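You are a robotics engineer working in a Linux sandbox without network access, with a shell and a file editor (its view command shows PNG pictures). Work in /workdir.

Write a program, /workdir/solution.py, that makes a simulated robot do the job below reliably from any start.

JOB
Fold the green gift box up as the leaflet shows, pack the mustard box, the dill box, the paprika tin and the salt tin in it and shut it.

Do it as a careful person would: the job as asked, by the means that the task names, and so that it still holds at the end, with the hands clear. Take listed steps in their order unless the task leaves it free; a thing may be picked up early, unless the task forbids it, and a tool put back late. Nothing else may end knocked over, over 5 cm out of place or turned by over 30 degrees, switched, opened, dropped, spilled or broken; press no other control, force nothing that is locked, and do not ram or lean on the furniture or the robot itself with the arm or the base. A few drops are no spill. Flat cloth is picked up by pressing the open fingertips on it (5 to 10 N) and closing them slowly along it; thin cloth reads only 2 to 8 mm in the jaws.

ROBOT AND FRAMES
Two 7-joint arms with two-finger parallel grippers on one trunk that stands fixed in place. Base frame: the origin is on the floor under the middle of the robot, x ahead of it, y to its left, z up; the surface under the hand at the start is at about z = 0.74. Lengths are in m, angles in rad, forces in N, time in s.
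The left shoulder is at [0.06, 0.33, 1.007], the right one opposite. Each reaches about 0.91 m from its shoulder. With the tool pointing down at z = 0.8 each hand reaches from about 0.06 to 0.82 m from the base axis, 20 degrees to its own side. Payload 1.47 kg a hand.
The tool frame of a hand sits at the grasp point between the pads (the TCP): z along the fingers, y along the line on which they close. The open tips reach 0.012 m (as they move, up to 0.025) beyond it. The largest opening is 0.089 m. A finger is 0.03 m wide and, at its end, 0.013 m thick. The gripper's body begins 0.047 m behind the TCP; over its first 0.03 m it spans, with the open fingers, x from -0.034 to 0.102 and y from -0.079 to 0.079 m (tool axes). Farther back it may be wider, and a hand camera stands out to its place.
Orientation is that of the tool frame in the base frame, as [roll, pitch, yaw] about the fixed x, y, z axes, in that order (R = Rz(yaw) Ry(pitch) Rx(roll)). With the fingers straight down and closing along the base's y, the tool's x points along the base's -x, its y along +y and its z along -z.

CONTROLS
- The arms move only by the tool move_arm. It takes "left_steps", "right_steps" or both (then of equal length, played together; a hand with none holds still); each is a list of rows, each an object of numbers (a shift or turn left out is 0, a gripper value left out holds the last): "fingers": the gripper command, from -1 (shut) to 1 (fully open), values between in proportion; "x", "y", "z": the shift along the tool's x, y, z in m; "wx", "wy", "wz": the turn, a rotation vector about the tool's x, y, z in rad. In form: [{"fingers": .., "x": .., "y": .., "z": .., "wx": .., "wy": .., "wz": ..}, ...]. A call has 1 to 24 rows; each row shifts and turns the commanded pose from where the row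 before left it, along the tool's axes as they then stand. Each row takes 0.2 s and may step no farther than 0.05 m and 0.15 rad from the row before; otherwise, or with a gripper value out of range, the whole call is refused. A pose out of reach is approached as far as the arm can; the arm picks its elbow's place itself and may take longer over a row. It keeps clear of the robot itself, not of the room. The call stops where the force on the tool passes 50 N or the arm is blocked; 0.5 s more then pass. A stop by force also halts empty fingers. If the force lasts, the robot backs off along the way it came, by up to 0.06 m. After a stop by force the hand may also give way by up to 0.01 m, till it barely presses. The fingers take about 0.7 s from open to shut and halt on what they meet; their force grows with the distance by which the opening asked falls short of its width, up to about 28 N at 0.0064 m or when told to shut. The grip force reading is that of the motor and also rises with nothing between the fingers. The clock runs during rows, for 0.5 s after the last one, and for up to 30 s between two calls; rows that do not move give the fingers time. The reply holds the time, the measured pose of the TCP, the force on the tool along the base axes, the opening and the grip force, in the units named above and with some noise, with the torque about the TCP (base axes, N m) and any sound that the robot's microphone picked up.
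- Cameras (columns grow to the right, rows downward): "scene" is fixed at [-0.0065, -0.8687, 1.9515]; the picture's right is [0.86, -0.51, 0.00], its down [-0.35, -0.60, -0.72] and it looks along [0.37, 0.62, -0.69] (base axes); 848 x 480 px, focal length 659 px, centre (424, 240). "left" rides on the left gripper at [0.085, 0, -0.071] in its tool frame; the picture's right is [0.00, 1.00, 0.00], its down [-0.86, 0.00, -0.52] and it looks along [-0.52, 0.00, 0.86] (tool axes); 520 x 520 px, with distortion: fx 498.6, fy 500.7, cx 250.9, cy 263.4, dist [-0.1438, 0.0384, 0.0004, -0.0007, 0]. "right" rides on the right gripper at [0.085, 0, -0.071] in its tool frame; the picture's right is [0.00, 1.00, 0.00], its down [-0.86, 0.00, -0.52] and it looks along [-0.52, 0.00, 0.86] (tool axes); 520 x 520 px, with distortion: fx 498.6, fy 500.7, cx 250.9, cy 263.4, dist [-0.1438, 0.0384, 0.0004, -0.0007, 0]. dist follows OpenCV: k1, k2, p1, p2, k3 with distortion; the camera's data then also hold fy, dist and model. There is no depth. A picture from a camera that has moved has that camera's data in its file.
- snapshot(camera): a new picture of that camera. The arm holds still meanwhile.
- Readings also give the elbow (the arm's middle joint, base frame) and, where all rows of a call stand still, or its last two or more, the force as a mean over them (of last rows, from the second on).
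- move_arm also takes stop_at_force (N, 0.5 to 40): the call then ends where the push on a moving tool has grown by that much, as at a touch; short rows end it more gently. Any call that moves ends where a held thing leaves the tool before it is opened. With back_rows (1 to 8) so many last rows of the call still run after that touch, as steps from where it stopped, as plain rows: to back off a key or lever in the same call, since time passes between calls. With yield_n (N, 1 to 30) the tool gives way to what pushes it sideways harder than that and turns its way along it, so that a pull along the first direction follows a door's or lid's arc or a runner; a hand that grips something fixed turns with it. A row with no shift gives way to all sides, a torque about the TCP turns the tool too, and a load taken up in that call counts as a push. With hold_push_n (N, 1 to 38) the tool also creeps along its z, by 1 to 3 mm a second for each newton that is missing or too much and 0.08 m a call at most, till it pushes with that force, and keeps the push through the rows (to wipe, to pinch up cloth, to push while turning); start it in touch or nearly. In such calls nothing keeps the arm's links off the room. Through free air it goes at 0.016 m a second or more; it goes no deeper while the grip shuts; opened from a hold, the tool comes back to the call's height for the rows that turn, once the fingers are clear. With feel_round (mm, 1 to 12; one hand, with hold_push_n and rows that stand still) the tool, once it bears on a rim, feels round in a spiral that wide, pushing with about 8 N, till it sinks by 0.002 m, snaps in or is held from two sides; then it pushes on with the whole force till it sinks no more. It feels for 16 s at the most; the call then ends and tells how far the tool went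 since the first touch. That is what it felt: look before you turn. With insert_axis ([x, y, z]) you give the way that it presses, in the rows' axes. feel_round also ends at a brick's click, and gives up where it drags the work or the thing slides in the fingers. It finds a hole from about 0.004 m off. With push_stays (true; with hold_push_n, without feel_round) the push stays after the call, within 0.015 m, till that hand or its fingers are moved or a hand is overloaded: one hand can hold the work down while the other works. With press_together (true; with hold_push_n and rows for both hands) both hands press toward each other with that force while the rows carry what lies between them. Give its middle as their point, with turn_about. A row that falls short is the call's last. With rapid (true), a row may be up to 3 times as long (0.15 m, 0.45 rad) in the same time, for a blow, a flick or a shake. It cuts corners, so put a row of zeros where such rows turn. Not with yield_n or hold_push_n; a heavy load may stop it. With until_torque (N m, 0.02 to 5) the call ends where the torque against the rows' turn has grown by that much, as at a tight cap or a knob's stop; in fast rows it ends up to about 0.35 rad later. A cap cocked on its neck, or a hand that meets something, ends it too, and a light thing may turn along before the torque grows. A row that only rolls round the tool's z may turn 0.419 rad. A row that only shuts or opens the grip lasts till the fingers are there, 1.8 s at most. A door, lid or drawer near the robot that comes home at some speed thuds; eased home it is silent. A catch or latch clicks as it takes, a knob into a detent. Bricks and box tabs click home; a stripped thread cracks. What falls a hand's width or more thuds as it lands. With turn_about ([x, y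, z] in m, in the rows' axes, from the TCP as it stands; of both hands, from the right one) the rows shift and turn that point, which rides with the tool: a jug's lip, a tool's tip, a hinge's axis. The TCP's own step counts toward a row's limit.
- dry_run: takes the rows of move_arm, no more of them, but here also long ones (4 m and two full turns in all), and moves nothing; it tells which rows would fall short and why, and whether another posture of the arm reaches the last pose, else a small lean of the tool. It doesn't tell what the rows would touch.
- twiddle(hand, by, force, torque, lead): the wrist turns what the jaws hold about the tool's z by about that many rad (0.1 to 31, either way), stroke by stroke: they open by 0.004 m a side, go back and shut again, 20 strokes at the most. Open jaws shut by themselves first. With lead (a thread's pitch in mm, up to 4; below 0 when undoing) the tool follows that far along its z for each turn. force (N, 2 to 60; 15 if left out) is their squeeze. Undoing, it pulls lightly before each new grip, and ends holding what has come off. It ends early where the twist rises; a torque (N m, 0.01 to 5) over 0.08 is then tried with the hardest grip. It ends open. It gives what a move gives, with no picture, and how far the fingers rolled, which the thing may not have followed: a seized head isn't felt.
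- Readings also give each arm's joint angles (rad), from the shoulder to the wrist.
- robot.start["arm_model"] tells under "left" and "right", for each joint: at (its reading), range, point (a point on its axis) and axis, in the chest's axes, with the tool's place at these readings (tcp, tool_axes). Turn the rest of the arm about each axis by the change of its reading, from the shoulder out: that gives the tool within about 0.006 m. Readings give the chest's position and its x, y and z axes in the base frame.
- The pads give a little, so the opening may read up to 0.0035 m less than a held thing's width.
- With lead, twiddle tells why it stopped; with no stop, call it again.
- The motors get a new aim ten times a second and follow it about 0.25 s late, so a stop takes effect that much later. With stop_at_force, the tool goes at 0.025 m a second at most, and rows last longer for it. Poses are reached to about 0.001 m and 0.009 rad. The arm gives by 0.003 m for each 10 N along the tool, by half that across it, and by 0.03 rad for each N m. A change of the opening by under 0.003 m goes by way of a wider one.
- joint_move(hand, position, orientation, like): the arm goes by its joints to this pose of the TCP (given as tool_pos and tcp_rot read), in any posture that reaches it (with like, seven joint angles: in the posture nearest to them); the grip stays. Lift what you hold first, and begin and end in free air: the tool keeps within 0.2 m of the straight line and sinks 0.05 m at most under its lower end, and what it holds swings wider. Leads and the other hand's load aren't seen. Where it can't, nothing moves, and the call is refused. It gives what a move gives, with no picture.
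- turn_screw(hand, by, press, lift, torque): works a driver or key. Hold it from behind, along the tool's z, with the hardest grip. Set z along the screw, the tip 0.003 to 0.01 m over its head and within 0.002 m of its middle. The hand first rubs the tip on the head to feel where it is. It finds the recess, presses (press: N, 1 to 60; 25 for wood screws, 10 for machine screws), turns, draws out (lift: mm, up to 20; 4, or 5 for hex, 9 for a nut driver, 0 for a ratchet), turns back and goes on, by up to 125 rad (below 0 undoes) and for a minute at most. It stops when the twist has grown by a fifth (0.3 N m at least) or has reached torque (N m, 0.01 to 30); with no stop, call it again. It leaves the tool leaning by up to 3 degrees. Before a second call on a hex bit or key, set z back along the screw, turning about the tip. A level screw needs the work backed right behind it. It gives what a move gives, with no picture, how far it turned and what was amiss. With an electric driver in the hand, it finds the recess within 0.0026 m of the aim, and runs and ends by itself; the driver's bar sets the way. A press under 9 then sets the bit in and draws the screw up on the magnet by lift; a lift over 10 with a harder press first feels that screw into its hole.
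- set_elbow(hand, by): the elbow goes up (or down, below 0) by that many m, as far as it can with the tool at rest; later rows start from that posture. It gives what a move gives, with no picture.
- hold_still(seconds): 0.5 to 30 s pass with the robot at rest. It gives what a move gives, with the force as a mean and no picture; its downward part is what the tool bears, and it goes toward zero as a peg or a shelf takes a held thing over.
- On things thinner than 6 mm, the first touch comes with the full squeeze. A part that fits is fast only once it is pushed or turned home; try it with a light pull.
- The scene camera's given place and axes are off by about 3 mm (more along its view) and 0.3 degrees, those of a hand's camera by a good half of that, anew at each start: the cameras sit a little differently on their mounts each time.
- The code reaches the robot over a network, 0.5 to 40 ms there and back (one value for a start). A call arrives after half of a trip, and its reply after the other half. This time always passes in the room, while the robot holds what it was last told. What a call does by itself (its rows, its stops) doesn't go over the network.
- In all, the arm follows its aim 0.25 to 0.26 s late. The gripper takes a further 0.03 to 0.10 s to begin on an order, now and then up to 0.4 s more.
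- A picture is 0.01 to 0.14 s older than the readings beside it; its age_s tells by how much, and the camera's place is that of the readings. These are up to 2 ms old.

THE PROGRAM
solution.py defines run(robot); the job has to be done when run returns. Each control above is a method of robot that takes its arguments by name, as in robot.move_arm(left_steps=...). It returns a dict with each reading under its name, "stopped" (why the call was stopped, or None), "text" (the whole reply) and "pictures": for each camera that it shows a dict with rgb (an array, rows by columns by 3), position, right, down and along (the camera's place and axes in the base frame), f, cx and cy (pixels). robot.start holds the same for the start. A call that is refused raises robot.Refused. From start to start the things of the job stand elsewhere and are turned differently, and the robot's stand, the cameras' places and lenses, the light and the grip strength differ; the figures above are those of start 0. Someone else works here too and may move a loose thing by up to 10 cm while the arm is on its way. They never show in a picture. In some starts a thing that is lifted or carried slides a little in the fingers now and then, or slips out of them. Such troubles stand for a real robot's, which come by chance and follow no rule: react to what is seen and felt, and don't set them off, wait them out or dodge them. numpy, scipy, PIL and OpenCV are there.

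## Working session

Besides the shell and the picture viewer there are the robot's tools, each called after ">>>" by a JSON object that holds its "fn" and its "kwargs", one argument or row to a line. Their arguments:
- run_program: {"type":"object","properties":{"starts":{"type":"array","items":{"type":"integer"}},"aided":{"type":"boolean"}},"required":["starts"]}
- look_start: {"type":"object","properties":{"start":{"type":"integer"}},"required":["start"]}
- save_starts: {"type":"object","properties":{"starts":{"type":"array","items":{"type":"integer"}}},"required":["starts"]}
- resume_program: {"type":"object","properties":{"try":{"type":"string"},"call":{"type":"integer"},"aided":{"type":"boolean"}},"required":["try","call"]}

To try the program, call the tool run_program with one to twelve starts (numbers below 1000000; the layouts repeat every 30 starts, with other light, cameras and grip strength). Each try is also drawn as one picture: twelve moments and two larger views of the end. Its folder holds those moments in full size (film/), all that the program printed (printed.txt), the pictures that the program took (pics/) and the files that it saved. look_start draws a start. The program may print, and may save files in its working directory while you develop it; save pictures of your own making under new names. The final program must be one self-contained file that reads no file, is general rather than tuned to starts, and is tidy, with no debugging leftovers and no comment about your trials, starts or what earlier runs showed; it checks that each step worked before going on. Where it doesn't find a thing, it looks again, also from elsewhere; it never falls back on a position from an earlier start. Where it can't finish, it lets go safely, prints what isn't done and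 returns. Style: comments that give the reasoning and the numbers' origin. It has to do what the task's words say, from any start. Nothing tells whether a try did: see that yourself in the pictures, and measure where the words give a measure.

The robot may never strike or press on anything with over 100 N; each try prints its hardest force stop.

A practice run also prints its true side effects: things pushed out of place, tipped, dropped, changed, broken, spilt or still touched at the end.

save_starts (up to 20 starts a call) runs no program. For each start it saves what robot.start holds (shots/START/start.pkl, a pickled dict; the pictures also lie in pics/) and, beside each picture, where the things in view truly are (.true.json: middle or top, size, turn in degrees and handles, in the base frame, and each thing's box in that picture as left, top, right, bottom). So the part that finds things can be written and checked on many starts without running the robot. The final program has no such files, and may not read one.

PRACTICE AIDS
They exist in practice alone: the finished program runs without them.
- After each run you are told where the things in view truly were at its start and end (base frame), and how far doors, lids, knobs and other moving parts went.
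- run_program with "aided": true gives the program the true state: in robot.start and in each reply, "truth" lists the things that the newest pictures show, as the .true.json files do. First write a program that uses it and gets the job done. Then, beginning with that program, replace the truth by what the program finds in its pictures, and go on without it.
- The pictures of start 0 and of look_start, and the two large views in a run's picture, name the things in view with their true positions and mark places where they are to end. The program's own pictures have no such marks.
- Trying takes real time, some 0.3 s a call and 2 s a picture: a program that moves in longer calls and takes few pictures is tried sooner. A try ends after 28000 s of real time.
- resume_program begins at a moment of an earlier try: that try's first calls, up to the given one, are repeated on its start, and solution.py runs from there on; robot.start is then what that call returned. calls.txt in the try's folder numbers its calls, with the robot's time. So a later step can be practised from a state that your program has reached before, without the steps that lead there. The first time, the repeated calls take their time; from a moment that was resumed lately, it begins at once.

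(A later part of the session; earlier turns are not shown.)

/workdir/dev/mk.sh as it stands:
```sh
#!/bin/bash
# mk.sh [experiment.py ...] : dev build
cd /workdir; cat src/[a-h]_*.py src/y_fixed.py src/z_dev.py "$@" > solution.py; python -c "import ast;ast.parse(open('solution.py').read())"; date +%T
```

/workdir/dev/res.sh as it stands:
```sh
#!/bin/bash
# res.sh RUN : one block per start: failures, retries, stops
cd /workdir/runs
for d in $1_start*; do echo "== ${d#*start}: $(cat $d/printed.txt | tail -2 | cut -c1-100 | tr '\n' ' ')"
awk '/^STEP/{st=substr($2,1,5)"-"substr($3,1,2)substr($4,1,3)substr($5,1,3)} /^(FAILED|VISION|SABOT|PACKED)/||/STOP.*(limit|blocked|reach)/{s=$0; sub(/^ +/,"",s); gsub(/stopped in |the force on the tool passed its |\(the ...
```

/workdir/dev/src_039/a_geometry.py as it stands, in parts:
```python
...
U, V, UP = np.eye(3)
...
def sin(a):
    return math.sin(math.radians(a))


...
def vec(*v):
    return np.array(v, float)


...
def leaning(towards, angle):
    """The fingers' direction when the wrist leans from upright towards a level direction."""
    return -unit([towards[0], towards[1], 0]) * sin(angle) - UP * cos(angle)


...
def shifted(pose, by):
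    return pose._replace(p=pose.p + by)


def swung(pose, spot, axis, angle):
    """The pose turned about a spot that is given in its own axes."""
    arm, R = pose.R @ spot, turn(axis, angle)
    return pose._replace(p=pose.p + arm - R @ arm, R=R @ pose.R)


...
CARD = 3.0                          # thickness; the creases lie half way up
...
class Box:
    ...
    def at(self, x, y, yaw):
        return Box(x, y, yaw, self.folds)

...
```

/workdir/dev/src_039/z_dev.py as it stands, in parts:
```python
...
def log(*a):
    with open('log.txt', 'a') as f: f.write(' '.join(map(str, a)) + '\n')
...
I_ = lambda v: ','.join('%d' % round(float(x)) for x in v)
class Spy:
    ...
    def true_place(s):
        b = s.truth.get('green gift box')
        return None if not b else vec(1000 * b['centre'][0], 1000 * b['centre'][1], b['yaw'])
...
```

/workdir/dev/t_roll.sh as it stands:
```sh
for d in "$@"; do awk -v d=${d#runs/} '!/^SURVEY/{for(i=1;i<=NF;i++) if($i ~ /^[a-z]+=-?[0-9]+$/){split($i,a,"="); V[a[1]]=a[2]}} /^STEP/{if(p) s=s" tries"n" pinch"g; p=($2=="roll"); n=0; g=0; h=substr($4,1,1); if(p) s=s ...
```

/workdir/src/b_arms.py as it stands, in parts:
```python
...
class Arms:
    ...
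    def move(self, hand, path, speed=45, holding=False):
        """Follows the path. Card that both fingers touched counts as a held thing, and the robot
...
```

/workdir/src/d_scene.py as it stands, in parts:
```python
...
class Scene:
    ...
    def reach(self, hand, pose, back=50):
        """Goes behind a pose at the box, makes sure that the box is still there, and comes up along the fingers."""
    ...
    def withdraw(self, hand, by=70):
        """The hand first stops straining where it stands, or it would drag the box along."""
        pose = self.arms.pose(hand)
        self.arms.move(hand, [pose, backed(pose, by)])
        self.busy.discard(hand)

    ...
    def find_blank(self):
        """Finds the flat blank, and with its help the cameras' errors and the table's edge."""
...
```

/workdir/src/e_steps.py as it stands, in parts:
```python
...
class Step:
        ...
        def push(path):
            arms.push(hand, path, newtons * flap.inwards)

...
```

>>> {"fn": "run_program", "kwargs": {
  "starts": [25,7,27,16,0,8,9,11],
  "aided": true
}}

```text
start 25: the program ran to its end; ended at 1238 s after 569 calls; force stops 0; side effects: none; picture: runs/040_start25/film.png
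truly, at the start (base frame, m): green gift box middle [0.598, 0.339, 0.741], turned -68.0 degrees; mustard box middle [0.612, -0.032, 0.753], turned -9.0 degrees; green gift box inside top [0.601, 0.341, 0.743], turned -68.0 degrees; dill box middle [0.713, -0.132, 0.753], turned -9.0 degrees; paprika tin middle [0.729, -0.057, 0.753], turned -18.0 degrees; salt tin middle [0.596, -0.107, 0.753], turned -18.0 degrees; seasoning tray middle [0.662, -0.082, 0.746], turned -12.0 degrees; green gift box front wall middle [0.518, 0.306, 0.741], turned to 0.0 degrees (shut 90.0, open 0.0); green gift box left front ear middle [0.473, 0.417, 0.741], turned to -0.0 degrees (shut 90.0, open 0.0); green gift box right front ear middle [0.564, 0.196, 0.741], turned to -0.0 degrees (shut 90.0, open 0.0); green gift box left outer wall middle [0.549, 0.458, 0.741], turned to -0.0 degrees (shut 90.0, open 0.0); green gift box left wall top middle [0.536, 0.49, 0.741], turned to 0.0 degrees (shut 90.0, open 0.0); green gift box right outer wall middle [0.647, 0.22, 0.741], turned to -0.0 degrees (shut 90.0, open 0.0); green gift box left inner wall middle [0.523, 0.521, 0.741], turned to 0.0 degrees (shut 90.0, open 0.0); green gift box right wall top middle [0.66, 0.188, 0.741], turned to 0.0 degrees (shut 90.0, open 0.0)
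truly, at the end (base frame, m): green gift box middle [0.563, 0.162, 0.741], turned -97.0 degrees; green gift box left wall top middle [0.575, 0.257, 0.803], turned to 82.2 degrees (shut 90.0, open 0.0); green gift box left front ear middle [0.543, 0.261, 0.771], turned to 89.5 degrees (shut 90.0, open 0.0); green gift box left outer wall middle [0.575, 0.26, 0.772], turned to 89.6 degrees (shut 90.0, open 0.0); green gift box left inner wall middle [0.574, 0.253, 0.773], turned to 97.1 degrees (shut 90.0, open 0.0); green gift box left lid wing middle [0.573, 0.244, 0.778], turned to 103.1 degrees (shut 90.0, open 0.0); green gift box front wall middle [0.506, 0.17, 0.772], turned to 89.1 degrees (shut 90.0, open 0.0); green gift box tuck flap middle [0.509, 0.169, 0.771], turned to 88.4 degrees (shut 90.0, open 0.0); green gift box lid middle [0.563, 0.162, 0.8], turned to 91.2 degrees (shut 90.0, open 0.0); red napkin middle [0.666, -0.646, 0.762]
truly, parts that move: green gift box front wall turns from 90 (shut) to 0 (open) degrees: 0 at the start, 0 to 148 on the way, 89.1 at the end; green gift box left front ear turns from 90 (shut) to 0 (open) degrees: -0 at the start, -32.2 to 154.4 on the way, 89.5 at the end; green gift box right front ear turns from 90 (shut) to 0 (open) degrees: -0 at the start, -32.2 to 152.9 on the way, 89.5 at the end; green gift box left outer wall turns from 90 (shut) to 0 (open) degrees: -0 at the start, -1.6 to 90.4 on the way, 89.6 at the end; green gift box left wall top turns from 90 (shut) to 0 (open) degrees: 0 at the start, -0.2 to 99 on the way, 82.2 at the end; green gift box right outer wall turns from 90 (shut) to 0 (open) degrees: -0 at the start, -0 to 90.4 on the way, 89.6 at the end; green gift box left inner wall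 turns from 90 (shut) to 0 (open) degrees: 0 at the start, -0.1 to 109.8 on the way, 97.1 at the end; green gift box right wall top turns from 90 (shut) to 0 (open) degrees: 0 at the start, 0 to 99.2 on the way, 82.8 at the end
The box is folded, packed and shut.

start 7: the program ran to its end; ended at 821 s after 389 calls; force stops 0; side effects: none; picture: runs/040_start7/film.png
truly, at the start (base frame, m): green gift box middle [0.575, 0.325, 0.741], turned -86.0 degrees; mustard box middle [0.738, -0.123, 0.753], turned 160.0 degrees; green gift box inside top [0.579, 0.326, 0.743], turned -86.0 degrees; dill box middle [0.656, -0.006, 0.753], turned 160.0 degrees; paprika tin middle [0.627, -0.077, 0.753], turned 151.0 degrees; salt tin middle [0.767, -0.053, 0.753], turned 151.0 degrees; green gift box front wall middle [0.488, 0.319, 0.741], turned to 0.0 degrees (shut 90.0, open 0.0); green gift box right front ear middle [0.498, 0.2, 0.741], turned to -0.0 degrees (shut 90.0, open 0.0); green gift box right outer wall middle [0.584, 0.197, 0.741], turned to -0.0 degrees (shut 90.0, open 0.0); green gift box left front ear middle [0.48, 0.439, 0.741], turned to -0.0 degrees (shut 90.0, open 0.0); green gift box right wall top middle [0.587, 0.163, 0.741], turned to 0.0 degrees (shut 90.0, open 0.0); green gift box right inner wall middle [0.589, 0.13, 0.741], turned to 0.0 degrees (shut 90.0, open 0.0); green gift box left outer wall middle [0.565, 0.454, 0.741], turned to -0.0 degrees (shut 90.0, open 0.0); green gift box back wall middle [0.662, 0.332, 0.741], turned to -0.0 degrees (shut 90.0, open 0.0); green gift box right back ear middle [0.669, 0.212, 0.741], turned to 0.0 degrees (shut 90.0, open 0.0); green gift box left wall top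 middle [0.563, 0.488, 0.741], turned to 0.0 degrees (shut 90.0, open 0.0)
truly, at the end (base frame, m): green gift box middle [0.535, 0.203, 0.741], turned -90.0 degrees; green gift box left wall top middle [0.536, 0.298, 0.803], turned to 81.9 degrees (shut 90.0, open 0.0); green gift box left outer wall middle [0.536, 0.301, 0.772], turned to 89.6 degrees (shut 90.0, open 0.0); green gift box left lid wing middle [0.536, 0.284, 0.779], turned to 103.0 degrees (shut 90.0, open 0.0); green gift box left inner wall middle [0.536, 0.294, 0.773], turned to 97.4 degrees (shut 90.0, open 0.0); green gift box lid middle [0.536, 0.203, 0.801], turned to 90.1 degrees (shut 90.0, open 0.0); green gift box front wall middle [0.478, 0.203, 0.772], turned to 89.1 degrees (shut 90.0, open 0.0); green gift box tuck flap middle [0.481, 0.203, 0.773], turned to 89.5 degrees (shut 90.0, open 0.0); green gift box back wall middle [0.591, 0.202, 0.772], turned to 91.3 degrees (shut 90.0, open 0.0); red napkin middle [0.616, -0.647, 0.762]; green gift box right wall top middle [0.535, 0.107, 0.803], turned to 82.7 degrees (shut 90.0, open 0.0)
truly, parts that move: green gift box front wall turns from 90 (shut) to 0 (open) degrees: 0 at the start, 0 to 147.6 on the way, 89.1 at the end; green gift box right front ear turns from 90 (shut) to 0 (open) degrees: -0 at the start, -30.5 to 154.6 on the way, 89.5 at the end; green gift box right outer wall turns from 90 (shut) to 0 (open) degrees: -0 at the start, -0 to 90.4 on the way, 89.6 at the end; green gift box left front ear turns from 90 (shut) to 0 (open) degrees: -0 at the start, -30.5 to 151.5 on the way, 89.5 at the end; green gift box right wall top turns from 90 (shut) to 0 (open) degrees: 0 at the start, 0 to 99 on the way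, 82.7 at the end; green gift box right inner wall turns from 90 (shut) to 0 (open) degrees: 0 at the start, 0 to 109.2 on the way, 96.6 at the end; green gift box left outer wall turns from 90 (shut) to 0 (open) degrees: -0 at the start, -1.8 to 90.4 on the way, 89.6 at the end; green gift box back wall turns from 90 (shut) to 0 (open) degrees: -0 at the start, -0 to 162.1 on the way, 91.3 at the end
The box is folded, packed and shut.

start 27: the program ran to its end; ended at 818 s after 389 calls; force stops 1, the hardest at 50 N; side effects: none; picture: runs/040_start27/film.png
truly, at the start (base frame, m): green gift box middle [0.559, 0.319, 0.741], turned -82.0 degrees; mustard box middle [0.583, -0.121, 0.753], turned 50.0 degrees; green gift box inside top [0.563, 0.319, 0.743], turned -82.0 degrees; dill box middle [0.721, -0.086, 0.753], turned 50.0 degrees; paprika tin middle [0.665, -0.034, 0.753], turned 41.0 degrees; salt tin middle [0.638, -0.173, 0.753], turned 41.0 degrees; seasoning tray middle [0.652, -0.104, 0.746], turned 47.0 degrees; green gift box front wall middle [0.473, 0.307, 0.741], turned to 0.0 degrees (shut 90.0, open 0.0); green gift box right front ear middle [0.49, 0.188, 0.741], turned to -0.0 degrees (shut 90.0, open 0.0); green gift box left front ear middle [0.458, 0.426, 0.741], turned to -0.0 degrees (shut 90.0, open 0.0); green gift box right outer wall middle [0.576, 0.191, 0.741], turned to -0.0 degrees (shut 90.0, open 0.0); green gift box right inner wall middle [0.585, 0.124, 0.741], turned to 0.0 degrees (shut 90.0, open 0.0); green gift box right wall top middle [0.58, 0.157, 0.741], turned to 0.0 degrees (shut 90.0, open 0.0); green gift box left outer wall middle [0.542, 0.446, 0.741], turned to -0.0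 degrees (shut 90.0, open 0.0); green gift box left wall top middle [0.537, 0.48, 0.741], turned to 0.0 degrees (shut 90.0, open 0.0); green gift box back wall middle [0.645, 0.33, 0.741], turned to -0.0 degrees (shut 90.0, open 0.0)
truly, at the end (base frame, m): green gift box middle [0.539, 0.144, 0.741], turned -91.0 degrees; green gift box left wall top middle [0.541, 0.239, 0.803], turned to 84.6 degrees (shut 90.0, open 0.0); green gift box left outer wall middle [0.541, 0.242, 0.772], turned to 89.6 degrees (shut 90.0, open 0.0); green gift box left inner wall middle [0.541, 0.235, 0.773], turned to 94.7 degrees (shut 90.0, open 0.0); green gift box left lid wing middle [0.541, 0.226, 0.779], turned to 103.0 degrees (shut 90.0, open 0.0); green gift box front wall middle [0.483, 0.145, 0.772], turned to 89.1 degrees (shut 90.0, open 0.0); green gift box tuck flap middle [0.486, 0.145, 0.772], turned to 89.0 degrees (shut 90.0, open 0.0); green gift box lid middle [0.54, 0.144, 0.801], turned to 90.6 degrees (shut 90.0, open 0.0); red napkin middle [0.616, -0.647, 0.762]
truly, parts that move: green gift box front wall turns from 90 (shut) to 0 (open) degrees: 0 at the start, 0 to 150.1 on the way, 89.1 at the end; green gift box right front ear turns from 90 (shut) to 0 (open) degrees: -0 at the start, -41.1 to 153.1 on the way, 89.5 at the end; green gift box left front ear turns from 90 (shut) to 0 (open) degrees: -0 at the start, -41.1 to 150.2 on the way, 89.5 at the end; green gift box right outer wall turns from 90 (shut) to 0 (open) degrees: -0 at the start, -0 to 90.4 on the way, 89.6 at the end; green gift box right inner wall turns from 90 (shut) to 0 (open) degrees: 0 at the start, 0 to 109.7 on the way, 97.2 at the end; green gift box right wall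 top turns from 90 (shut) to 0 (open) degrees: 0 at the start, -0.2 to 91.1 on the way, 82 at the end; green gift box left outer wall turns from 90 (shut) to 0 (open) degrees: -0 at the start, -0.1 to 90.4 on the way, 89.6 at the end; green gift box left wall top turns from 90 (shut) to 0 (open) degrees: 0 at the start, -0.4 to 99.1 on the way, 84.6 at the end
The box is folded, packed and shut.

start 16: the program ran to its end; ended at 802 s after 367 calls; force stops 1, the hardest at 50 N; side effects: none; picture: runs/040_start16/film.png
truly, at the start (base frame, m): green gift box middle [0.526, 0.138, 0.741], turned 35.0 degrees; mustard box middle [0.627, -0.094, 0.753], turned -41.0 degrees; green gift box inside top [0.524, 0.141, 0.743], turned 35.0 degrees; dill box middle [0.66, -0.232, 0.753], turned -41.0 degrees; paprika tin middle [0.713, -0.178, 0.753], turned -50.0 degrees; salt tin middle [0.574, -0.148, 0.753], turned -50.0 degrees; green gift box left back ear middle [0.379, 0.138, 0.741], turned to 0.0 degrees (shut 90.0, open 0.0); green gift box back wall middle [0.476, 0.209, 0.741], turned to -0.0 degrees (shut 90.0, open 0.0); green gift box left outer wall middle [0.421, 0.063, 0.741], turned to -0.0 degrees (shut 90.0, open 0.0); green gift box left lid wing middle [0.337, 0.216, 0.741], turned to -0.0 degrees (shut 90.0, open 0.0); green gift box lid middle [0.426, 0.279, 0.741], turned to -0.0 degrees (shut 90.0, open 0.0); green gift box left wall top middle [0.393, 0.044, 0.741], turned to -0.0 degrees (shut 90.0, open 0.0); green gift box left inner wall middle [0.366, 0.024, 0.741], turned to -0.0 degrees (shut 90.0, open 0.0); green gift box left front ear middle [0.478, -0.001, 0.741], turned to -0.0 degrees (shut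 90.0, open 0.0); green gift box front wall middle [0.576, 0.067, 0.741], turned to 0.0 degrees (shut 90.0, open 0.0); green gift box right back ear middle [0.574, 0.277, 0.741], turned to 0.0 degrees (shut 90.0, open 0.0)
truly, at the end (base frame, m): green gift box middle [0.484, 0.135, 0.741], turned -91.0 degrees; green gift box left wall top middle [0.486, 0.231, 0.803], turned to 83.3 degrees (shut 90.0, open 0.0); green gift box left outer wall middle [0.486, 0.234, 0.772], turned to 89.6 degrees (shut 90.0, open 0.0); green gift box left inner wall middle [0.486, 0.227, 0.773], turned to 96.0 degrees (shut 90.0, open 0.0); green gift box left lid wing middle [0.486, 0.217, 0.779], turned to 103.0 degrees (shut 90.0, open 0.0); green gift box lid middle [0.484, 0.135, 0.801], turned to 90.6 degrees (shut 90.0, open 0.0); green gift box front wall middle [0.427, 0.137, 0.772], turned to 89.1 degrees (shut 90.0, open 0.0); green gift box tuck flap middle [0.43, 0.137, 0.772], turned to 89.0 degrees (shut 90.0, open 0.0); green gift box back wall middle [0.539, 0.134, 0.772], turned to 91.3 degrees (shut 90.0, open 0.0)
truly, parts that move: green gift box left back ear turns from 90 (shut) to 0 (open) degrees: 0 at the start, -78.7 to 151.6 on the way, 89.5 at the end; green gift box back wall turns from 90 (shut) to 0 (open) degrees: -0 at the start, -0 to 162.4 on the way, 91.3 at the end; green gift box left outer wall turns from 90 (shut) to 0 (open) degrees: -0 at the start, -1.7 to 90.4 on the way, 89.6 at the end; green gift box left lid wing turns from 90 (shut) to 0 (open) degrees: -0 at the start, -0 to 172 on the way, 103 at the end; green gift box lid turns from 90 (shut) to 0 (open) degrees: -0 at the start, -71.6 to 90.6 on the way, 90.6 at the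 end; green gift box left wall top turns from 90 (shut) to 0 (open) degrees: -0 at the start, -0 to 99 on the way, 83.3 at the end; green gift box left inner wall turns from 90 (shut) to 0 (open) degrees: -0 at the start, -0 to 109.7 on the way, 96 at the end; green gift box left front ear turns from 90 (shut) to 0 (open) degrees: -0 at the start, -45 to 150.9 on the way, 89.5 at the end
The box is folded, packed and shut.

start 0: the program ran to its end; ended at 821 s after 392 calls; force stops 0; side effects: none; picture: runs/040_start0/film.png
truly, at the start (base frame, m): green gift box middle [0.528, 0.245, 0.741], turned -97.0 degrees; mustard box middle [0.737, -0.185, 0.753], turned -148.0 degrees; green gift box inside top [0.532, 0.244, 0.743], turned -97.0 degrees; dill box middle [0.595, -0.175, 0.753], turned -148.0 degrees; paprika tin middle [0.631, -0.242, 0.753], turned -157.0 degrees; salt tin middle [0.7, -0.118, 0.753], turned -157.0 degrees; red napkin middle [0.566, -0.646, 0.762]; green gift box front wall middle [0.442, 0.256, 0.741], turned to 0.0 degrees (shut 90.0, open 0.0); green gift box right front ear middle [0.427, 0.137, 0.741], turned to -0.0 degrees (shut 90.0, open 0.0); green gift box right outer wall middle [0.511, 0.117, 0.741], turned to -0.0 degrees (shut 90.0, open 0.0); green gift box right wall top middle [0.507, 0.083, 0.741], turned to 0.0 degrees (shut 90.0, open 0.0); green gift box left front ear middle [0.458, 0.375, 0.741], turned to -0.0 degrees (shut 90.0, open 0.0); green gift box right inner wall middle [0.502, 0.05, 0.741], turned to 0.0 degrees (shut 90.0, open 0.0); green gift box back wall middle [0.614, 0.234, 0.741], turned to -0.0 degrees (shut 90.0, open 0.0); green gift box right back ear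 middle [0.597, 0.115, 0.741], turned to 0.0 degrees (shut 90.0, open 0.0); green gift box left outer wall middle [0.544, 0.373, 0.741], turned to -0.0 degrees (shut 90.0, open 0.0)
truly, at the end (base frame, m): green gift box middle [0.484, 0.148, 0.741], turned -92.0 degrees; green gift box left wall top middle [0.488, 0.243, 0.803], turned to 82.5 degrees (shut 90.0, open 0.0); green gift box left outer wall middle [0.488, 0.246, 0.772], turned to 89.6 degrees (shut 90.0, open 0.0); green gift box left inner wall middle [0.487, 0.239, 0.773], turned to 96.8 degrees (shut 90.0, open 0.0); green gift box left lid wing middle [0.488, 0.23, 0.778], turned to 103.0 degrees (shut 90.0, open 0.0); green gift box lid middle [0.485, 0.148, 0.8], turned to 91.1 degrees (shut 90.0, open 0.0); green gift box front wall middle [0.427, 0.15, 0.772], turned to 89.1 degrees (shut 90.0, open 0.0); green gift box tuck flap middle [0.43, 0.15, 0.771], turned to 88.5 degrees (shut 90.0, open 0.0); green gift box back wall middle [0.54, 0.146, 0.772], turned to 91.3 degrees (shut 90.0, open 0.0)
truly, parts that move: green gift box front wall turns from 90 (shut) to 0 (open) degrees: 0 at the start, 0 to 149.9 on the way, 89.1 at the end; green gift box right front ear turns from 90 (shut) to 0 (open) degrees: -0 at the start, -40.2 to 150.8 on the way, 89.5 at the end; green gift box right outer wall turns from 90 (shut) to 0 (open) degrees: -0 at the start, -0 to 90.4 on the way, 89.6 at the end; green gift box right wall top turns from 90 (shut) to 0 (open) degrees: 0 at the start, 0 to 80 on the way, 79.8 at the end; green gift box left front ear turns from 90 (shut) to 0 (open) degrees: -0 at the start, -40.2 to 152.9 on the way, 89.5 at the end; green gift box right inner wall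 turns from 90 (shut) to 0 (open) degrees: 0 at the start, 0 to 111 on the way, 99.4 at the end; green gift box back wall turns from 90 (shut) to 0 (open) degrees: -0 at the start, -0 to 162.7 on the way, 91.3 at the end; green gift box right back ear turns from 90 (shut) to 0 (open) degrees: 0 at the start, -78.8 to 154.4 on the way, 89.5 at the end
The box is folded, packed and shut.

start 8: the program ran to its end; ended at 676 s after 288 calls; force stops 0; side effects: none; picture: runs/040_start8/film.png
truly, at the start (base frame, m): green gift box middle [0.59, 0.11, 0.741], turned -118.0 degrees; mustard box middle [0.661, -0.234, 0.753], turned -90.0 degrees; green gift box inside top [0.594, 0.108, 0.743], turned -118.0 degrees; dill box middle [0.579, -0.35, 0.753], turned -90.0 degrees; paprika tin middle [0.655, -0.354, 0.753], turned -99.0 degrees; salt tin middle [0.585, -0.23, 0.753], turned -99.0 degrees; green gift box right front ear middle [0.458, 0.044, 0.741], turned to -0.0 degrees (shut 90.0, open 0.0); green gift box front wall middle [0.513, 0.151, 0.741], turned to 0.0 degrees (shut 90.0, open 0.0); green gift box right outer wall middle [0.53, -0.004, 0.741], turned to -0.0 degrees (shut 90.0, open 0.0); green gift box right wall top middle [0.514, -0.034, 0.741], turned to 0.0 degrees (shut 90.0, open 0.0); green gift box right inner wall middle [0.499, -0.063, 0.741], turned to 0.0 degrees (shut 90.0, open 0.0); seasoning tray middle [0.62, -0.292, 0.746], turned -93.0 degrees; green gift box left front ear middle [0.57, 0.256, 0.741], turned to -0.0 degrees (shut 90.0, open 0.0); green gift box right back ear middle [0.61, -0.036, 0.741], turned to 0.0 degrees (shut 90.0, open 0.0); green gift box back wall middle [0.667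, 0.07, 0.741], turned to -0.0 degrees (shut 90.0, open 0.0)
truly, at the end (base frame, m): green gift box middle [0.527, 0.197, 0.741], turned -91.0 degrees; mustard box middle [0.527, 0.23, 0.752], turned 0.0 degrees; green gift box inside top [0.531, 0.197, 0.743], turned -91.0 degrees; dill box middle [0.528, 0.074, 0.749], turned -180.0 degrees; paprika tin middle [0.655, -0.354, 0.753], turned -99.0 degrees; salt tin middle [0.585, -0.23, 0.753], turned -99.0 degrees; green gift box left wall top middle [0.528, 0.292, 0.803], turned to 82.2 degrees (shut 90.0, open 0.0); green gift box left lid wing middle [0.618, 0.306, 0.846], turned to 0.0 degrees (shut 90.0, open 0.0); green gift box left outer wall middle [0.528, 0.296, 0.772], turned to 89.6 degrees (shut 90.0, open 0.0); green gift box left inner wall middle [0.528, 0.288, 0.773], turned to 97.0 degrees (shut 90.0, open 0.0); green gift box left back ear middle [0.559, 0.292, 0.77], turned to 89.5 degrees (shut 90.0, open 0.0); green gift box front wall middle [0.47, 0.198, 0.772], turned to 88.7 degrees (shut 90.0, open 0.0); green gift box lid middle [0.617, 0.196, 0.846], turned to -38.6 degrees (shut 90.0, open 0.0); green gift box tuck flap middle [0.667, 0.196, 0.91], turned to 0.3 degrees (shut 90.0, open 0.0); seasoning tray middle [0.62, -0.292, 0.746], turned -93.0 degrees; green gift box back wall middle [0.584, 0.197, 0.772], turned to 90.6 degrees (shut 90.0, open 0.0)
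truly, parts that move: green gift box right front ear turns from 90 (shut) to 0 (open) degrees: -0 at the start, -49.3 to 156 on the way, 89.5 at the end; green gift box front wall turns from 90 (shut) to 0 (open) degrees: 0 at the start, 0 to 151.9 on the way, 88.7 at the end; green gift box right outer wall turns from 90 (shut) to 0 (open) degrees: -0 at the start, -0 to 90.4 on the way, 89.6 at the end; green gift box right wall top turns from 90 (shut) to 0 (open) degrees: 0 at the start, 0 to 99.2 on the way, 83.2 at the end; green gift box right inner wall turns from 90 (shut) to 0 (open) degrees: 0 at the start, 0 to 110 on the way, 96.1 at the end; green gift box left front ear turns from 90 (shut) to 0 (open) degrees: -0 at the start, -49.3 to 151.8 on the way, 89.5 at the end; green gift box right back ear turns from 90 (shut) to 0 (open) degrees: 0 at the start, -78.8 to 151.9 on the way, 89.5 at the end; green gift box back wall turns from 90 (shut) to 0 (open) degrees: -0 at the start, -0 to 162.5 on the way, 90.6 at the end
Stopped, as the dill box cannot be got at. Not done: pack the dill box, pack the paprika tin, pack the salt tin, bend the lid's wings and tuck flap, shut the lid.

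start 9: the program ran to its end; ended at 749 s after 341 calls; force stops 0; side effects: none; picture: runs/040_start9/film.png
truly, at the start (base frame, m): green gift box middle [0.558, 0.167, 0.741], turned -75.0 degrees; mustard box middle [0.634, -0.146, 0.753], turned 25.0 degrees; green gift box inside top [0.562, 0.168, 0.743], turned -75.0 degrees; dill box middle [0.774, -0.172, 0.753], turned 25.0 degrees; paprika tin middle [0.746, -0.102, 0.753], turned 16.0 degrees; salt tin middle [0.663, -0.217, 0.753], turned 16.0 degrees; green gift box front wall middle [0.474, 0.145, 0.741], turned to 0.0 degrees (shut 90.0, open 0.0); green gift box left front ear middle [0.445, 0.261, 0.741], turned to -0.0 degrees (shut 90.0, open 0.0); green gift box left outer wall middle [0.525, 0.291, 0.741], turned to -0.0 degrees (shut 90.0, open 0.0); green gift box left wall top middle [0.517, 0.324, 0.741], turned to 0.0 degrees (shut 90.0, open 0.0); green gift box right front ear middle [0.505, 0.029, 0.741], turned to -0.0 degrees (shut 90.0, open 0.0); green gift box left inner wall middle [0.508, 0.356, 0.741], turned to 0.0 degrees (shut 90.0, open 0.0); green gift box back wall middle [0.642, 0.188, 0.741], turned to -0.0 degrees (shut 90.0, open 0.0); green gift box right outer wall middle [0.59, 0.042, 0.741], turned to -0.0 degrees (shut 90.0, open 0.0); green gift box left back ear middle [0.61, 0.304, 0.741], turned to 0.0 degrees (shut 90.0, open 0.0); green gift box right wall top middle [0.599, 0.009, 0.741], turned to 0.0 degrees (shut 90.0, open 0.0)
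truly, at the end (base frame, m): green gift box middle [0.533, 0.161, 0.741], turned -90.0 degrees; green gift box left wall top middle [0.533, 0.257, 0.803], turned to 80.6 degrees (shut 90.0, open 0.0); green gift box left front ear middle [0.501, 0.257, 0.772], turned to 89.5 degrees (shut 90.0, open 0.0); green gift box left outer wall middle [0.533, 0.26, 0.772], turned to 89.6 degrees (shut 90.0, open 0.0); green gift box left inner wall middle [0.533, 0.253, 0.774], turned to 98.7 degrees (shut 90.0, open 0.0); green gift box left lid wing middle [0.534, 0.243, 0.778], turned to 103.1 degrees (shut 90.0, open 0.0); green gift box front wall middle [0.475, 0.161, 0.772], turned to 87.9 degrees (shut 90.0, open 0.0); green gift box lid middle [0.533, 0.161, 0.8], turned to 91.1 degrees (shut 90.0, open 0.0); green gift box tuck flap middle [0.479, 0.161, 0.771], turned to 88.4 degrees (shut 90.0, open 0.0); red napkin middle [0.616, -0.646, 0.762]; green gift box back wall middle [0.589, 0.161, 0.772], turned to 91.3 degrees (shut 90.0, open 0.0)
truly, parts that move: green gift box front wall turns from 90 (shut) to 0 (open) degrees: 0 at the start, 0 to 149.5 on the way, 87.9 at the end; green gift box left front ear turns from 90 (shut) to 0 (open) degrees: -0 at the start, -38.6 to 153.7 on the way, 89.5 at the end; green gift box left outer wall turns from 90 (shut) to 0 (open) degrees: -0 at the start, -1.7 to 90.4 on the way, 89.6 at the end; green gift box left wall top turns from 90 (shut) to 0 (open) degrees: 0 at the start, 0 to 99 on the way, 80.6 at the end; green gift box right front ear turns from 90 (shut) to 0 (open) degrees: -0 at the start, -38.6 to 152.7 on the way, 89.5 at the end; green gift box left inner wall turns from 90 (shut) to 0 (open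) degrees: 0 at the start, 0 to 109.5 on the way, 98.7 at the end; green gift box back wall turns from 90 (shut) to 0 (open) degrees: -0 at the start, -0 to 162 on the way, 91.3 at the end; green gift box right outer wall turns from 90 (shut) to 0 (open) degrees: -0 at the start, -0 to 90.4 on the way, 89.6 at the end
The box is folded, packed and shut.

start 11: the program ran to its end; ended at 842 s after 385 calls; force stops 1, the hardest at 50 N; side effects: none; picture: runs/040_start11/film.png
truly, at the start (base frame, m): green gift box middle [0.504, 0.209, 0.741], turned -135.0 degrees; mustard box middle [0.683, -0.314, 0.753], turned -172.0 degrees; green gift box inside top [0.507, 0.206, 0.743], turned -135.0 degrees; dill box middle [0.556, -0.25, 0.753], turned -172.0 degrees; paprika tin middle [0.563, -0.326, 0.753], turned 179.0 degrees; salt tin middle [0.676, -0.239, 0.753], turned 179.0 degrees; seasoning tray middle [0.619, -0.282, 0.746], turned -175.0 degrees; green gift box right outer wall middle [0.414, 0.117, 0.741], turned to -0.0 degrees (shut 90.0, open 0.0); green gift box right wall top middle [0.39, 0.093, 0.741], turned to 0.0 degrees (shut 90.0, open 0.0); green gift box right front ear middle [0.359, 0.183, 0.741], turned to -0.0 degrees (shut 90.0, open 0.0); green gift box right back ear middle [0.481, 0.063, 0.741], turned to 0.0 degrees (shut 90.0, open 0.0); green gift box right inner wall middle [0.367, 0.069, 0.741], turned to 0.0 degrees (shut 90.0, open 0.0); green gift box front wall middle [0.443, 0.269, 0.741], turned to 0.0 degrees (shut 90.0, open 0.0); green gift box back wall middle [0.566, 0.147, 0.741], turned to -0.0 degrees (shut 90.0, open 0.0); green gift box right lid wing middle [0.551, 0.009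, 0.741], turned to 0.0 degrees (shut 90.0, open 0.0); green gift box lid middle [0.627, 0.087, 0.741], turned to -0.0 degrees (shut 90.0, open 0.0)
truly, at the end (base frame, m): green gift box middle [0.409, 0.259, 0.741], turned -78.0 degrees; green gift box left wall top middle [0.388, 0.352, 0.803], turned to 83.8 degrees (shut 90.0, open 0.0); green gift box left lid wing middle [0.392, 0.339, 0.778], turned to 102.9 degrees (shut 90.0, open 0.0); green gift box left outer wall middle [0.387, 0.355, 0.772], turned to 89.6 degrees (shut 90.0, open 0.0); green gift box left inner wall middle [0.389, 0.348, 0.773], turned to 95.5 degrees (shut 90.0, open 0.0); green gift box left front ear middle [0.356, 0.345, 0.772], turned to 89.5 degrees (shut 90.0, open 0.0); green gift box lid middle [0.409, 0.259, 0.8], turned to 91.2 degrees (shut 90.0, open 0.0); green gift box back wall middle [0.463, 0.271, 0.772], turned to 91.3 degrees (shut 90.0, open 0.0); green gift box front wall middle [0.352, 0.247, 0.772], turned to 87.6 degrees (shut 90.0, open 0.0); green gift box tuck flap middle [0.356, 0.248, 0.771], turned to 88.4 degrees (shut 90.0, open 0.0); green gift box right wall top middle [0.429, 0.166, 0.803], turned to 79.4 degrees (shut 90.0, open 0.0); green gift box right inner wall middle [0.428, 0.17, 0.774], turned to 99.8 degrees (shut 90.0, open 0.0); green gift box right outer wall middle [0.43, 0.163, 0.772], turned to 89.6 degrees (shut 90.0, open 0.0); green gift box right front ear middle [0.397, 0.159, 0.772], turned to 89.5 degrees (shut 90.0, open 0.0); red napkin middle [0.516, -0.696, 0.762]; seasoning tray middle [0.619, -0.282, 0.746], turned -175.0 degrees
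truly, parts that move: green gift box right outer wall turns from 90 (shut) to 0 (open) degrees: -0 at the start, -0 to 90.4 on the way, 89.6 at the end; green gift box right wall top turns from 90 (shut) to 0 (open) degrees: 0 at the start, 0 to 85.5 on the way, 79.4 at the end; green gift box right front ear turns from 90 (shut) to 0 (open) degrees: -0 at the start, -41.5 to 152.4 on the way, 89.5 at the end; green gift box right back ear turns from 90 (shut) to 0 (open) degrees: 0 at the start, -78.7 to 90 on the way, 89.5 at the end; green gift box right inner wall turns from 90 (shut) to 0 (open) degrees: 0 at the start, 0 to 110.6 on the way, 99.8 at the end; green gift box front wall turns from 90 (shut) to 0 (open) degrees: 0 at the start, 0 to 150.2 on the way, 87.6 at the end; green gift box back wall turns from 90 (shut) to 0 (open) degrees: -0 at the start, -0 to 162.4 on the way, 91.3 at the end; green gift box right lid wing turns from 90 (shut) to 0 (open) degrees: 0 at the start, -0.2 to 172 on the way, 103.2 at the end
The box is folded, packed and shut.
```

```bash
cd /workdir; dev/res.sh 040; bash dev/t_roll.sh runs/040_start*; sed -n '/^STEP pack the dill/,$p' runs/040_start8/log.txt | cut -c1-150 | head -50
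```

```text
== 0: The box is folded, packed and shut. 
   raise-thfrowal: FAILED the front wall's edge has slipped off the fingers
   fold-inthelef: SABOTAGE skip back
   fold-intherig: SABOTAGE skip front
== 11: The box is folded, packed and shut. 
   raise-thfrowal: FAILED the front wall's edge has slipped off the fingers
   fold-intherig: STOP row 3 (left hand): limit at 50 N 
   pack-thpaptin: PACKED paprika tin True True 31,-3,30,39,0
== 16: The box is folded, packed and shut. 
   fold-inthelef: SABOTAGE skip front
   fold-intherig: VISION-ERR None {'lid': -39.3}
   fold-intherig: SABOTAGE skip back
   fold-intherig: STOP row 4 (left hand): limit at 50 N 
== 25: The box is folded, packed and shut. 
   raise-thfrowal: FAILED the blank does not let itself be dragged into reach
   raise-thfrowal: FAILED the blank does not let itself be dragged into reach
   raise-thfrowal: FAILED the blank does not let itself be dragged into reach
   raise-thfrowal: FAILED the blank does not let itself be dragged into reach
   raise-thfrowal: STOP row 12 (right hand): the arm was blocked
   pack-thdilbox: FAILED the dill box is not in the fingers
   pack-thdilbox: PACKED dill box False False 343,74,13,-22,0
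   pack-thdilbox: PACKED dill box True True 36,-1,12,0,0
== 27: The box is folded, packed and shut. 
   raise-thfrowal: FAILED the front wall's edge has slipped off the fingers
   roll-thrigsid: STOP row 2 (left hand): limit at 50 N 
   pack-thsaltin: FAILED the right hand was row 3 (right hand): the held thing left the tool
   pack-thsaltin: PACKED salt tin False False 317,106,13,47,0
== 7: The box is folded, packed and shut. 
   raise-thfrowal: STOP row 12 (right hand): the arm was blocked
   raise-thfrowal: FAILED the front wall's edge has slipped off the fingers
   raise-thfrowal: STOP row 12 (right hand): the arm was blocked
   bend-thlidwin: VISION-ERR None {}
== 8: Stopped, as the dill box cannot be got at. Not done: pack the dill box, pack the paprika tin, pack t 
   pack-thdilbox: FAILED the right hand was row 6 (right hand): the held thing left the tool
   pack-thdilbox: PACKED dill box False False 123,3,9,-180,0
   pack-thdilbox: FAILED the dill box cannot be got at
   pack-thdilbox: PACKED dill box False False 123,3,9,-180,0
   pack-thdilbox: FAILED the dill box cannot be got at
   pack-thdilbox: PACKED dill box False False 123,3,9,-180,0
   pack-thdilbox: FAILED the dill box cannot be got at
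   pack-thdilbox: PACKED dill box False False 123,3,9,-180,0
   pack-thdilbox: FAILED the dill box cannot be got at
   pack-thdilbox: PACKED dill box False False 123,3,9,-180,0
== 9: The box is folded, packed and shut. 
040_start0  | fw88 bw92 e86,89 tries1 pinch4 | fw87 bw91 e87,87 tries1 pinch1
040_start11  | fw88 bw92 e87,89 tries1 pinch2 | fw88 bw91 e87,86 tries1 pinch2
040_start16  | fw89 bw92 e86,88 tries1 pinch1 | fw87 bw91 e86,86 tries1 pinch1
040_start25  | fw87 bw90 e87,87 tries2 pinch1 | fw87 bw87 e88,87 tries1 pinch1
040_start27  | fw88 bw92 e87,90 tries1 pinch1 | fw88 bw91 e85,87 tries1 pinch1
040_start7  | fw87 bw90 e88,86 tries1 pinch2 | fw87 bw90 e86,86 tries1 pinch3
040_start8  | fw89 bw91 e89,87 tries1 pinch1 | fw89 bw91 e86,86 tries1 pinch1
040_start9  | fw89 bw92 e87,88 tries1 pinch1 | fw89 bw91 e87,88 tries1 pinch1
STEP pack the dill box call 239 cpu43
240 t526 move<travel:1610 r 529,82,99 F 0,1,0 o60 H-0 box 0,0,-1,0 
241 t527 move<travel:1610 r 561,56,78 F 0,0,0 o60 H-0 box 0,0,-1,0 
242 snap right picture_<take 
243 t528 move<take:1610 r 555,57,44 F 0,-1,0 o60 H-1 box 0,0,-1,0 
244 t532 touch<take:1610 r 548,56,14 F 0,0,0 o60 H-1 box 0,0,-1,0 
245 t534 move<grip:1610 r 547,57,12 F 1,0,0 o41 H-0 box 0,0,-1,0 
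246 t535 move<act:1616 r 547,57,87 F 1,1,0 o41 H-0 box 0,0,-1,0 d@545,57,88/0
247 t540 move<travel:1617 r 429,50,74 F 0,0,0 o41 H0 box 0,0,-1,0 d@429,48,75/8
248 t546 move<travel:1617 r 303,32,76 F 0,-1,0 o41 H-0 box 0,0,-1,0 d@305,32,77/2
249 t550 move<travel:1617 r 201,2,86 F 0,0,0 o41 H0 box 0,0,-1,0 d@201,4,88/12
   TEXT stopped in row 6 (right hand): the held thing left the tool; the commanded pose is now the measured one
   STOP stopped in row 6 (right hand): the held thing left the tool; the commanded pose is now the measured 
250 t552 move<act:1618 r 33,2,86 F 0,0,0 o36 H-0 box 0,0,-1,0 d@123,2,9/0
FAILED the right hand was stopped in row 6 (right hand): the held thing left the tool; the commanded pose is now the measured one
251 t553 move<grip:0 r 33,2,89 F -1,-1,0 o60 H0 box 0,0,-1,0 
252 t554 move<withdraw:0 r 13,-19,185 F 1,0,-1 o60 H-1 box 0,0,-1,0 
253 t560 move<travel:0 r 22,42,413 F -1,-1,0 o89 H0 box 0,0,-1,0 
254 snap right picture_<look_at 
SURVEY 527,196,-90 box -1,0,-1,0 l=-40(-39) cpu0.6
PACKED dill box False False 123,3,9,-180,0
255 t566 move<travel:1610 r 629,-121,295 F 0,1,0 o89 H0 box -1,0,-1,0 
256 t567 move<travel:1610 r 637,-142,287 F 0,0,0 o89 H-0 box -1,0,-1,0 
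257 t570 move<travel:1610 l 15,14,313 F 0,0,-1 o89 H0 box -1,0,-1,0 
258 snap left picture_<look_at 
FAILED the dill box cannot be got at
259 t581 move<travel:0 l -243,-149,287 F 1,0,0 o89 H-0 box -1,0,-1,0 
260 t587 move<travel:0 r 50,54,413 F 0,-1,0 o89 H-0 box -1,0,-1,0 
261 t588 move<travel:0 r 22,43,413 F 0,0,0 o89 H1 box -1,0,-1,0 
262 snap right picture_<look_at 
SURVEY 527,197,-90 box 0,0,-1,0 l=-40(-39) cpu0.6
PACKED dill box False False 123,3,9,-180,0
263 t594 move<travel:1610 r 628,-122,296 F -1,0,0 o89 H1 box 0,0,-1,0 
264 t594 move<travel:1610 r 638,-142,287 F 0,0,0 o89 H0 box 0,0,-1,0 
265 t597 move<travel:1610 l 14,15,314 F 0,0,0 o89 H0 box 0,0,-1,0 
266 snap left picture_<look_at 
FAILED the dill box cannot be got at
267 t608 move<travel:0 l -242,-148,288 F 0,-1,0 o89 H1 box 0,0,-1,0 
268 t614 move<travel:0 r 50,53,413 F 0,0,0 o89 H0 box 0,0,-1,0 
269 t615 move<travel:0 r 21,42,413 F 0,0,0 o89 H-0 box 0,0,-1,0 
270 snap right picture_<look_at 
SURVEY 527,197,-90 box 0,0,-1,0 l=-40(-39) cpu0.7
PACKED dill box False False 123,3,9,-180,0
271 t621 move<travel:1610 r 629,-122,297 F 0,0,0 o89 H-1 box 0,0,-1,0 
272 t622 move<travel:1610 r 638,-143,288 F 0,1,0 o89 H1 box 0,0,-1,0 
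273 t624 move<travel:1610 l 14,15,314 F -1,0,0 o89 H1 box 0,0,-1,0 
274 snap left picture_<look_at 
FAILED the dill box cannot be got at
275 t634 move<travel:0 l -244,-150,288 F 0,0,0 o89 H-0 box 0,0,-1,0 
276 t640 move<travel:0 r 50,55,413 F 0,0,0 o89 H-1 box 0,0,-1,0 
```

```bash
cd /workdir; sed -n '/^STEP raise/,/^STEP lift the back/p' runs/040_start25/log.txt | grep "drag_nearer:\|SURVEY\|FAILED" | grep -v "travel\|reach\|withdraw" | cut -c1-110 | awk 'NR%3!=1 || /SURVEY|FAIL/' | head -50; for s in 7 27; do sed -n '/^STEP raise/,/^STEP lift the back/p' runs/040_start$s/log.txt | grep "push<drag_nearer:\|SURVEY\|FAILED" | cut -c1-110; done
```

```text
24 t68 push<drag_nearer:1224 l 39,-39,3 F 0,0,0 o68 H1 box 17,-34,-3,0 
SURVEY 574,309,-71 box -1,0,0,0  cpu0.3
32 t87 push<drag_nearer:1224 l 16,6,4 F 0,1,-1 o71 H-0 box 3,-2,-1,0 
SURVEY 573,306,-71 box 0,0,-1,0  cpu0.3
40 t106 push<drag_nearer:1224 l 20,3,4 F -2,0,1 o68 H-0 box 5,-1,-1,0 
SURVEY 573,301,-72 box 1,0,0,0  cpu0.3
48 t125 push<drag_nearer:1224 l 22,12,2 F -5,-2,15 o71 H1 box 8,2,-1,0 
SURVEY 576,293,-73 box -1,0,0,0  cpu0.4
SURVEY 577,294,-73 box -1,-1,0,0 fw=1(0) lfe=-0(0) rfe=0(0) cpu0.9
60 t154 push<drag_nearer:1224 l -1,19,3 F 0,1,10 o71 H-1 box -1,-1,0,0 
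61 t158 push<drag_nearer:1224 l 11,-4,2 F -3,1,13 o71 H0 box 3,-8,-1,0 
SURVEY 571,289,-74 box 0,-1,0,0  cpu0.3
69 t174 push<drag_nearer:1224 l 1,19,3 F 0,-2,11 o72 H0 box 0,-1,0,0 
70 t178 push<drag_nearer:1224 l 6,7,2 F -3,0,12 o71 H0 box 0,-1,0,0 
SURVEY 570,289,-74 box 0,0,0,0  cpu0.2
78 t192 push<drag_nearer:1224 l -1,19,3 F -1,2,12 o71 H-0 box 0,0,0,0 
79 t195 push<drag_nearer:1224 l 3,8,2 F -3,0,12 o70 H0 box 0,0,-1,0 
SURVEY 570,289,-75 box 0,0,0,0  cpu0.3
87 t211 push<drag_nearer:1224 l -1,19,3 F 1,1,10 o71 H-0 box 0,0,0,0 
88 t215 push<drag_nearer:1224 l 3,7,2 F -3,-1,11 o70 H1 box 0,-1,0,0 
SURVEY 569,289,-75 box 0,0,0,0  cpu0.3
SURVEY 570,289,-75 box 0,0,0,0 fw=2(0) lfe=0(0) rfe=0(0) cpu0.7
100 t245 push<drag_nearer:1224 l -1,19,3 F 0,1,11 o71 H0 box 0,0,0,0 
SURVEY 569,289,-75 box 0,0,0,0  cpu0.3
109 t265 push<drag_nearer:1224 l 1,18,3 F 0,-1,12 o72 H0 box 0,0,0,0 
SURVEY 569,289,-75 box -1,0,0,0  cpu0.4
118 t284 push<drag_nearer:1224 l -1,17,3 F 0,1,11 o71 H-1 box -1,0,0,0 
SURVEY 568,288,-75 box 0,0,0,0  cpu0.3
127 t301 push<drag_nearer:1224 l -2,20,3 F 1,0,13 o72 H-1 box 0,0,0,0 
SURVEY 560,282,-75 box -1,0,0,0  cpu0.2
SURVEY 561,283,-75 box 0,-1,0,0 fw=2(0) lfe=-1(0) rfe=-0(0) cpu0.7
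141 t339 push<drag_nearer:1224 l 10,24,1 F -3,-4,15 o72 H0 box 0,0,-1,0 
SURVEY 561,283,-76 box 0,0,0,0  cpu0.3
150 t358 push<drag_nearer:1224 l 10,25,2 F -4,-2,13 o71 H0 box 0,1,0,0 
SURVEY 562,283,-76 box 0,0,0,0  cpu0.3
159 t378 push<drag_nearer:1224 l 10,26,2 F -5,-3,14 o72 H-0 box 0,1,-1,0 
SURVEY 563,283,-77 box 0,-1,0,0  cpu0.3
168 t398 push<drag_nearer:1224 l 8,23,2 F -2,-3,15 o71 H1 box 0,1,-1,0 
SURVEY 564,283,-78 box 0,0,0,0  cpu0.4
SURVEY 564,283,-78 box 0,-1,0,0 fw=2(0) lfe=-2(0) rfe=1(0) cpu0.7
SURVEY 573,286,-84 box 0,0,0,0 fw=87(87) lfe=-14(-14) rfe=-16(-14) cpu0.8
21 t64 push<drag_nearer:1224 l 0,19,3 F 0,-1,12 o72 H0 box 0,0,0,0 
22 t66 push<drag_nearer:1224 l 21,-5,3 F -1,-1,2 o70 H0 box 15,-23,2,0 
SURVEY 554,309,-84 box 0,0,0,0  cpu0.3
FAILED the front wall's edge has slipped off the fingers
SURVEY 556,309,-86 box 0,-1,0,0 fw=4(5) lfe=-0(0) rfe=-0(0) cpu0.8
SURVEY 565,313,-92 box 0,-1,0,0 fw=86(86) lfe=-15(-14) rfe=-15(-14) cpu0.7
21 t63 push<drag_nearer:1224 l 1,18,3 F 0,1,12 o72 H0 box 1,0,0,0 
22 t67 push<drag_nearer:1224 l 82,-43,3 F -3,2,10 o71 H0 box 43,-43,3,0 
SURVEY 522,271,-79 box 0,0,0,0  cpu0.3
FAILED the front wall's edge has slipped off the fingers
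SURVEY 522,270,-80 box 1,0,0,0 fw=5(6) lfe=1(0) rfe=-0(0) cpu0.7
SURVEY 528,274,-86 box 1,0,0,0 fw=88(88) lfe=-20(-20) rfe=-20(-20) cpu0.9
```

```bash
cd /workdir; cat > dev/x_drag.py <<'EOF'

def experiment(spy):
    scene = Scene(spy); arms = scene.arms
    scene.find_blank()
    hand = 'left'
    variants = [(12, 70, 16, 0, 'push'), (25, 89, 16, 0, 'push'), (25, 89, 5, 0, 'push'), (25, 89, 5, 0, 'move'), (25, 89, 16, 0, 'move'), (12, 89, 3, 0, 'move'), (25, 0, 5, 0, 'move'), (25, 0, 5, 30, 'move'),(25, 89, 5, 25, 'move')]
    for i, (force, opening, rows, lean, how) in enumerate(variants):
        box = scene.box; s = -1 if i % 2 == 0 else 1
        shift, angle = vec(20, 40, 0) * s, 20 * s * (opening > 0)
        pose = box.pose((0, 20, CARD + 2 + 15 * sin(lean)), leaning(-U, lean), U, opening)
        scene.reach(hand, pose)
        arms.push(hand, [arms.aim[hand]] * 8, -force * UP)
        p0 = spy.true_place(); t0 = arms.pose(hand)
        way = [swung(shifted(arms.aim[hand], k * shift), np.zeros(3), UP, k * angle)._replace(opening=None) for k in np.linspace(0, 1, rows + 1)[1:]]
        if how == 'push': arms.push(hand, way, -force * UP)
        else: arms.move(hand, way)
        log('DRAG', force, opening, rows, lean, how, 'hand', I_(arms.pose(hand).p - t0.p), 'box', I_(spy.true_place() - p0), 'F', I_(arms.force(hand)))
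        scene.box = box.at(*spy.true_place())
        scene.withdraw(hand)
EOF
dev/mk.sh dev/x_drag.py
```

```text
21:37:54
```

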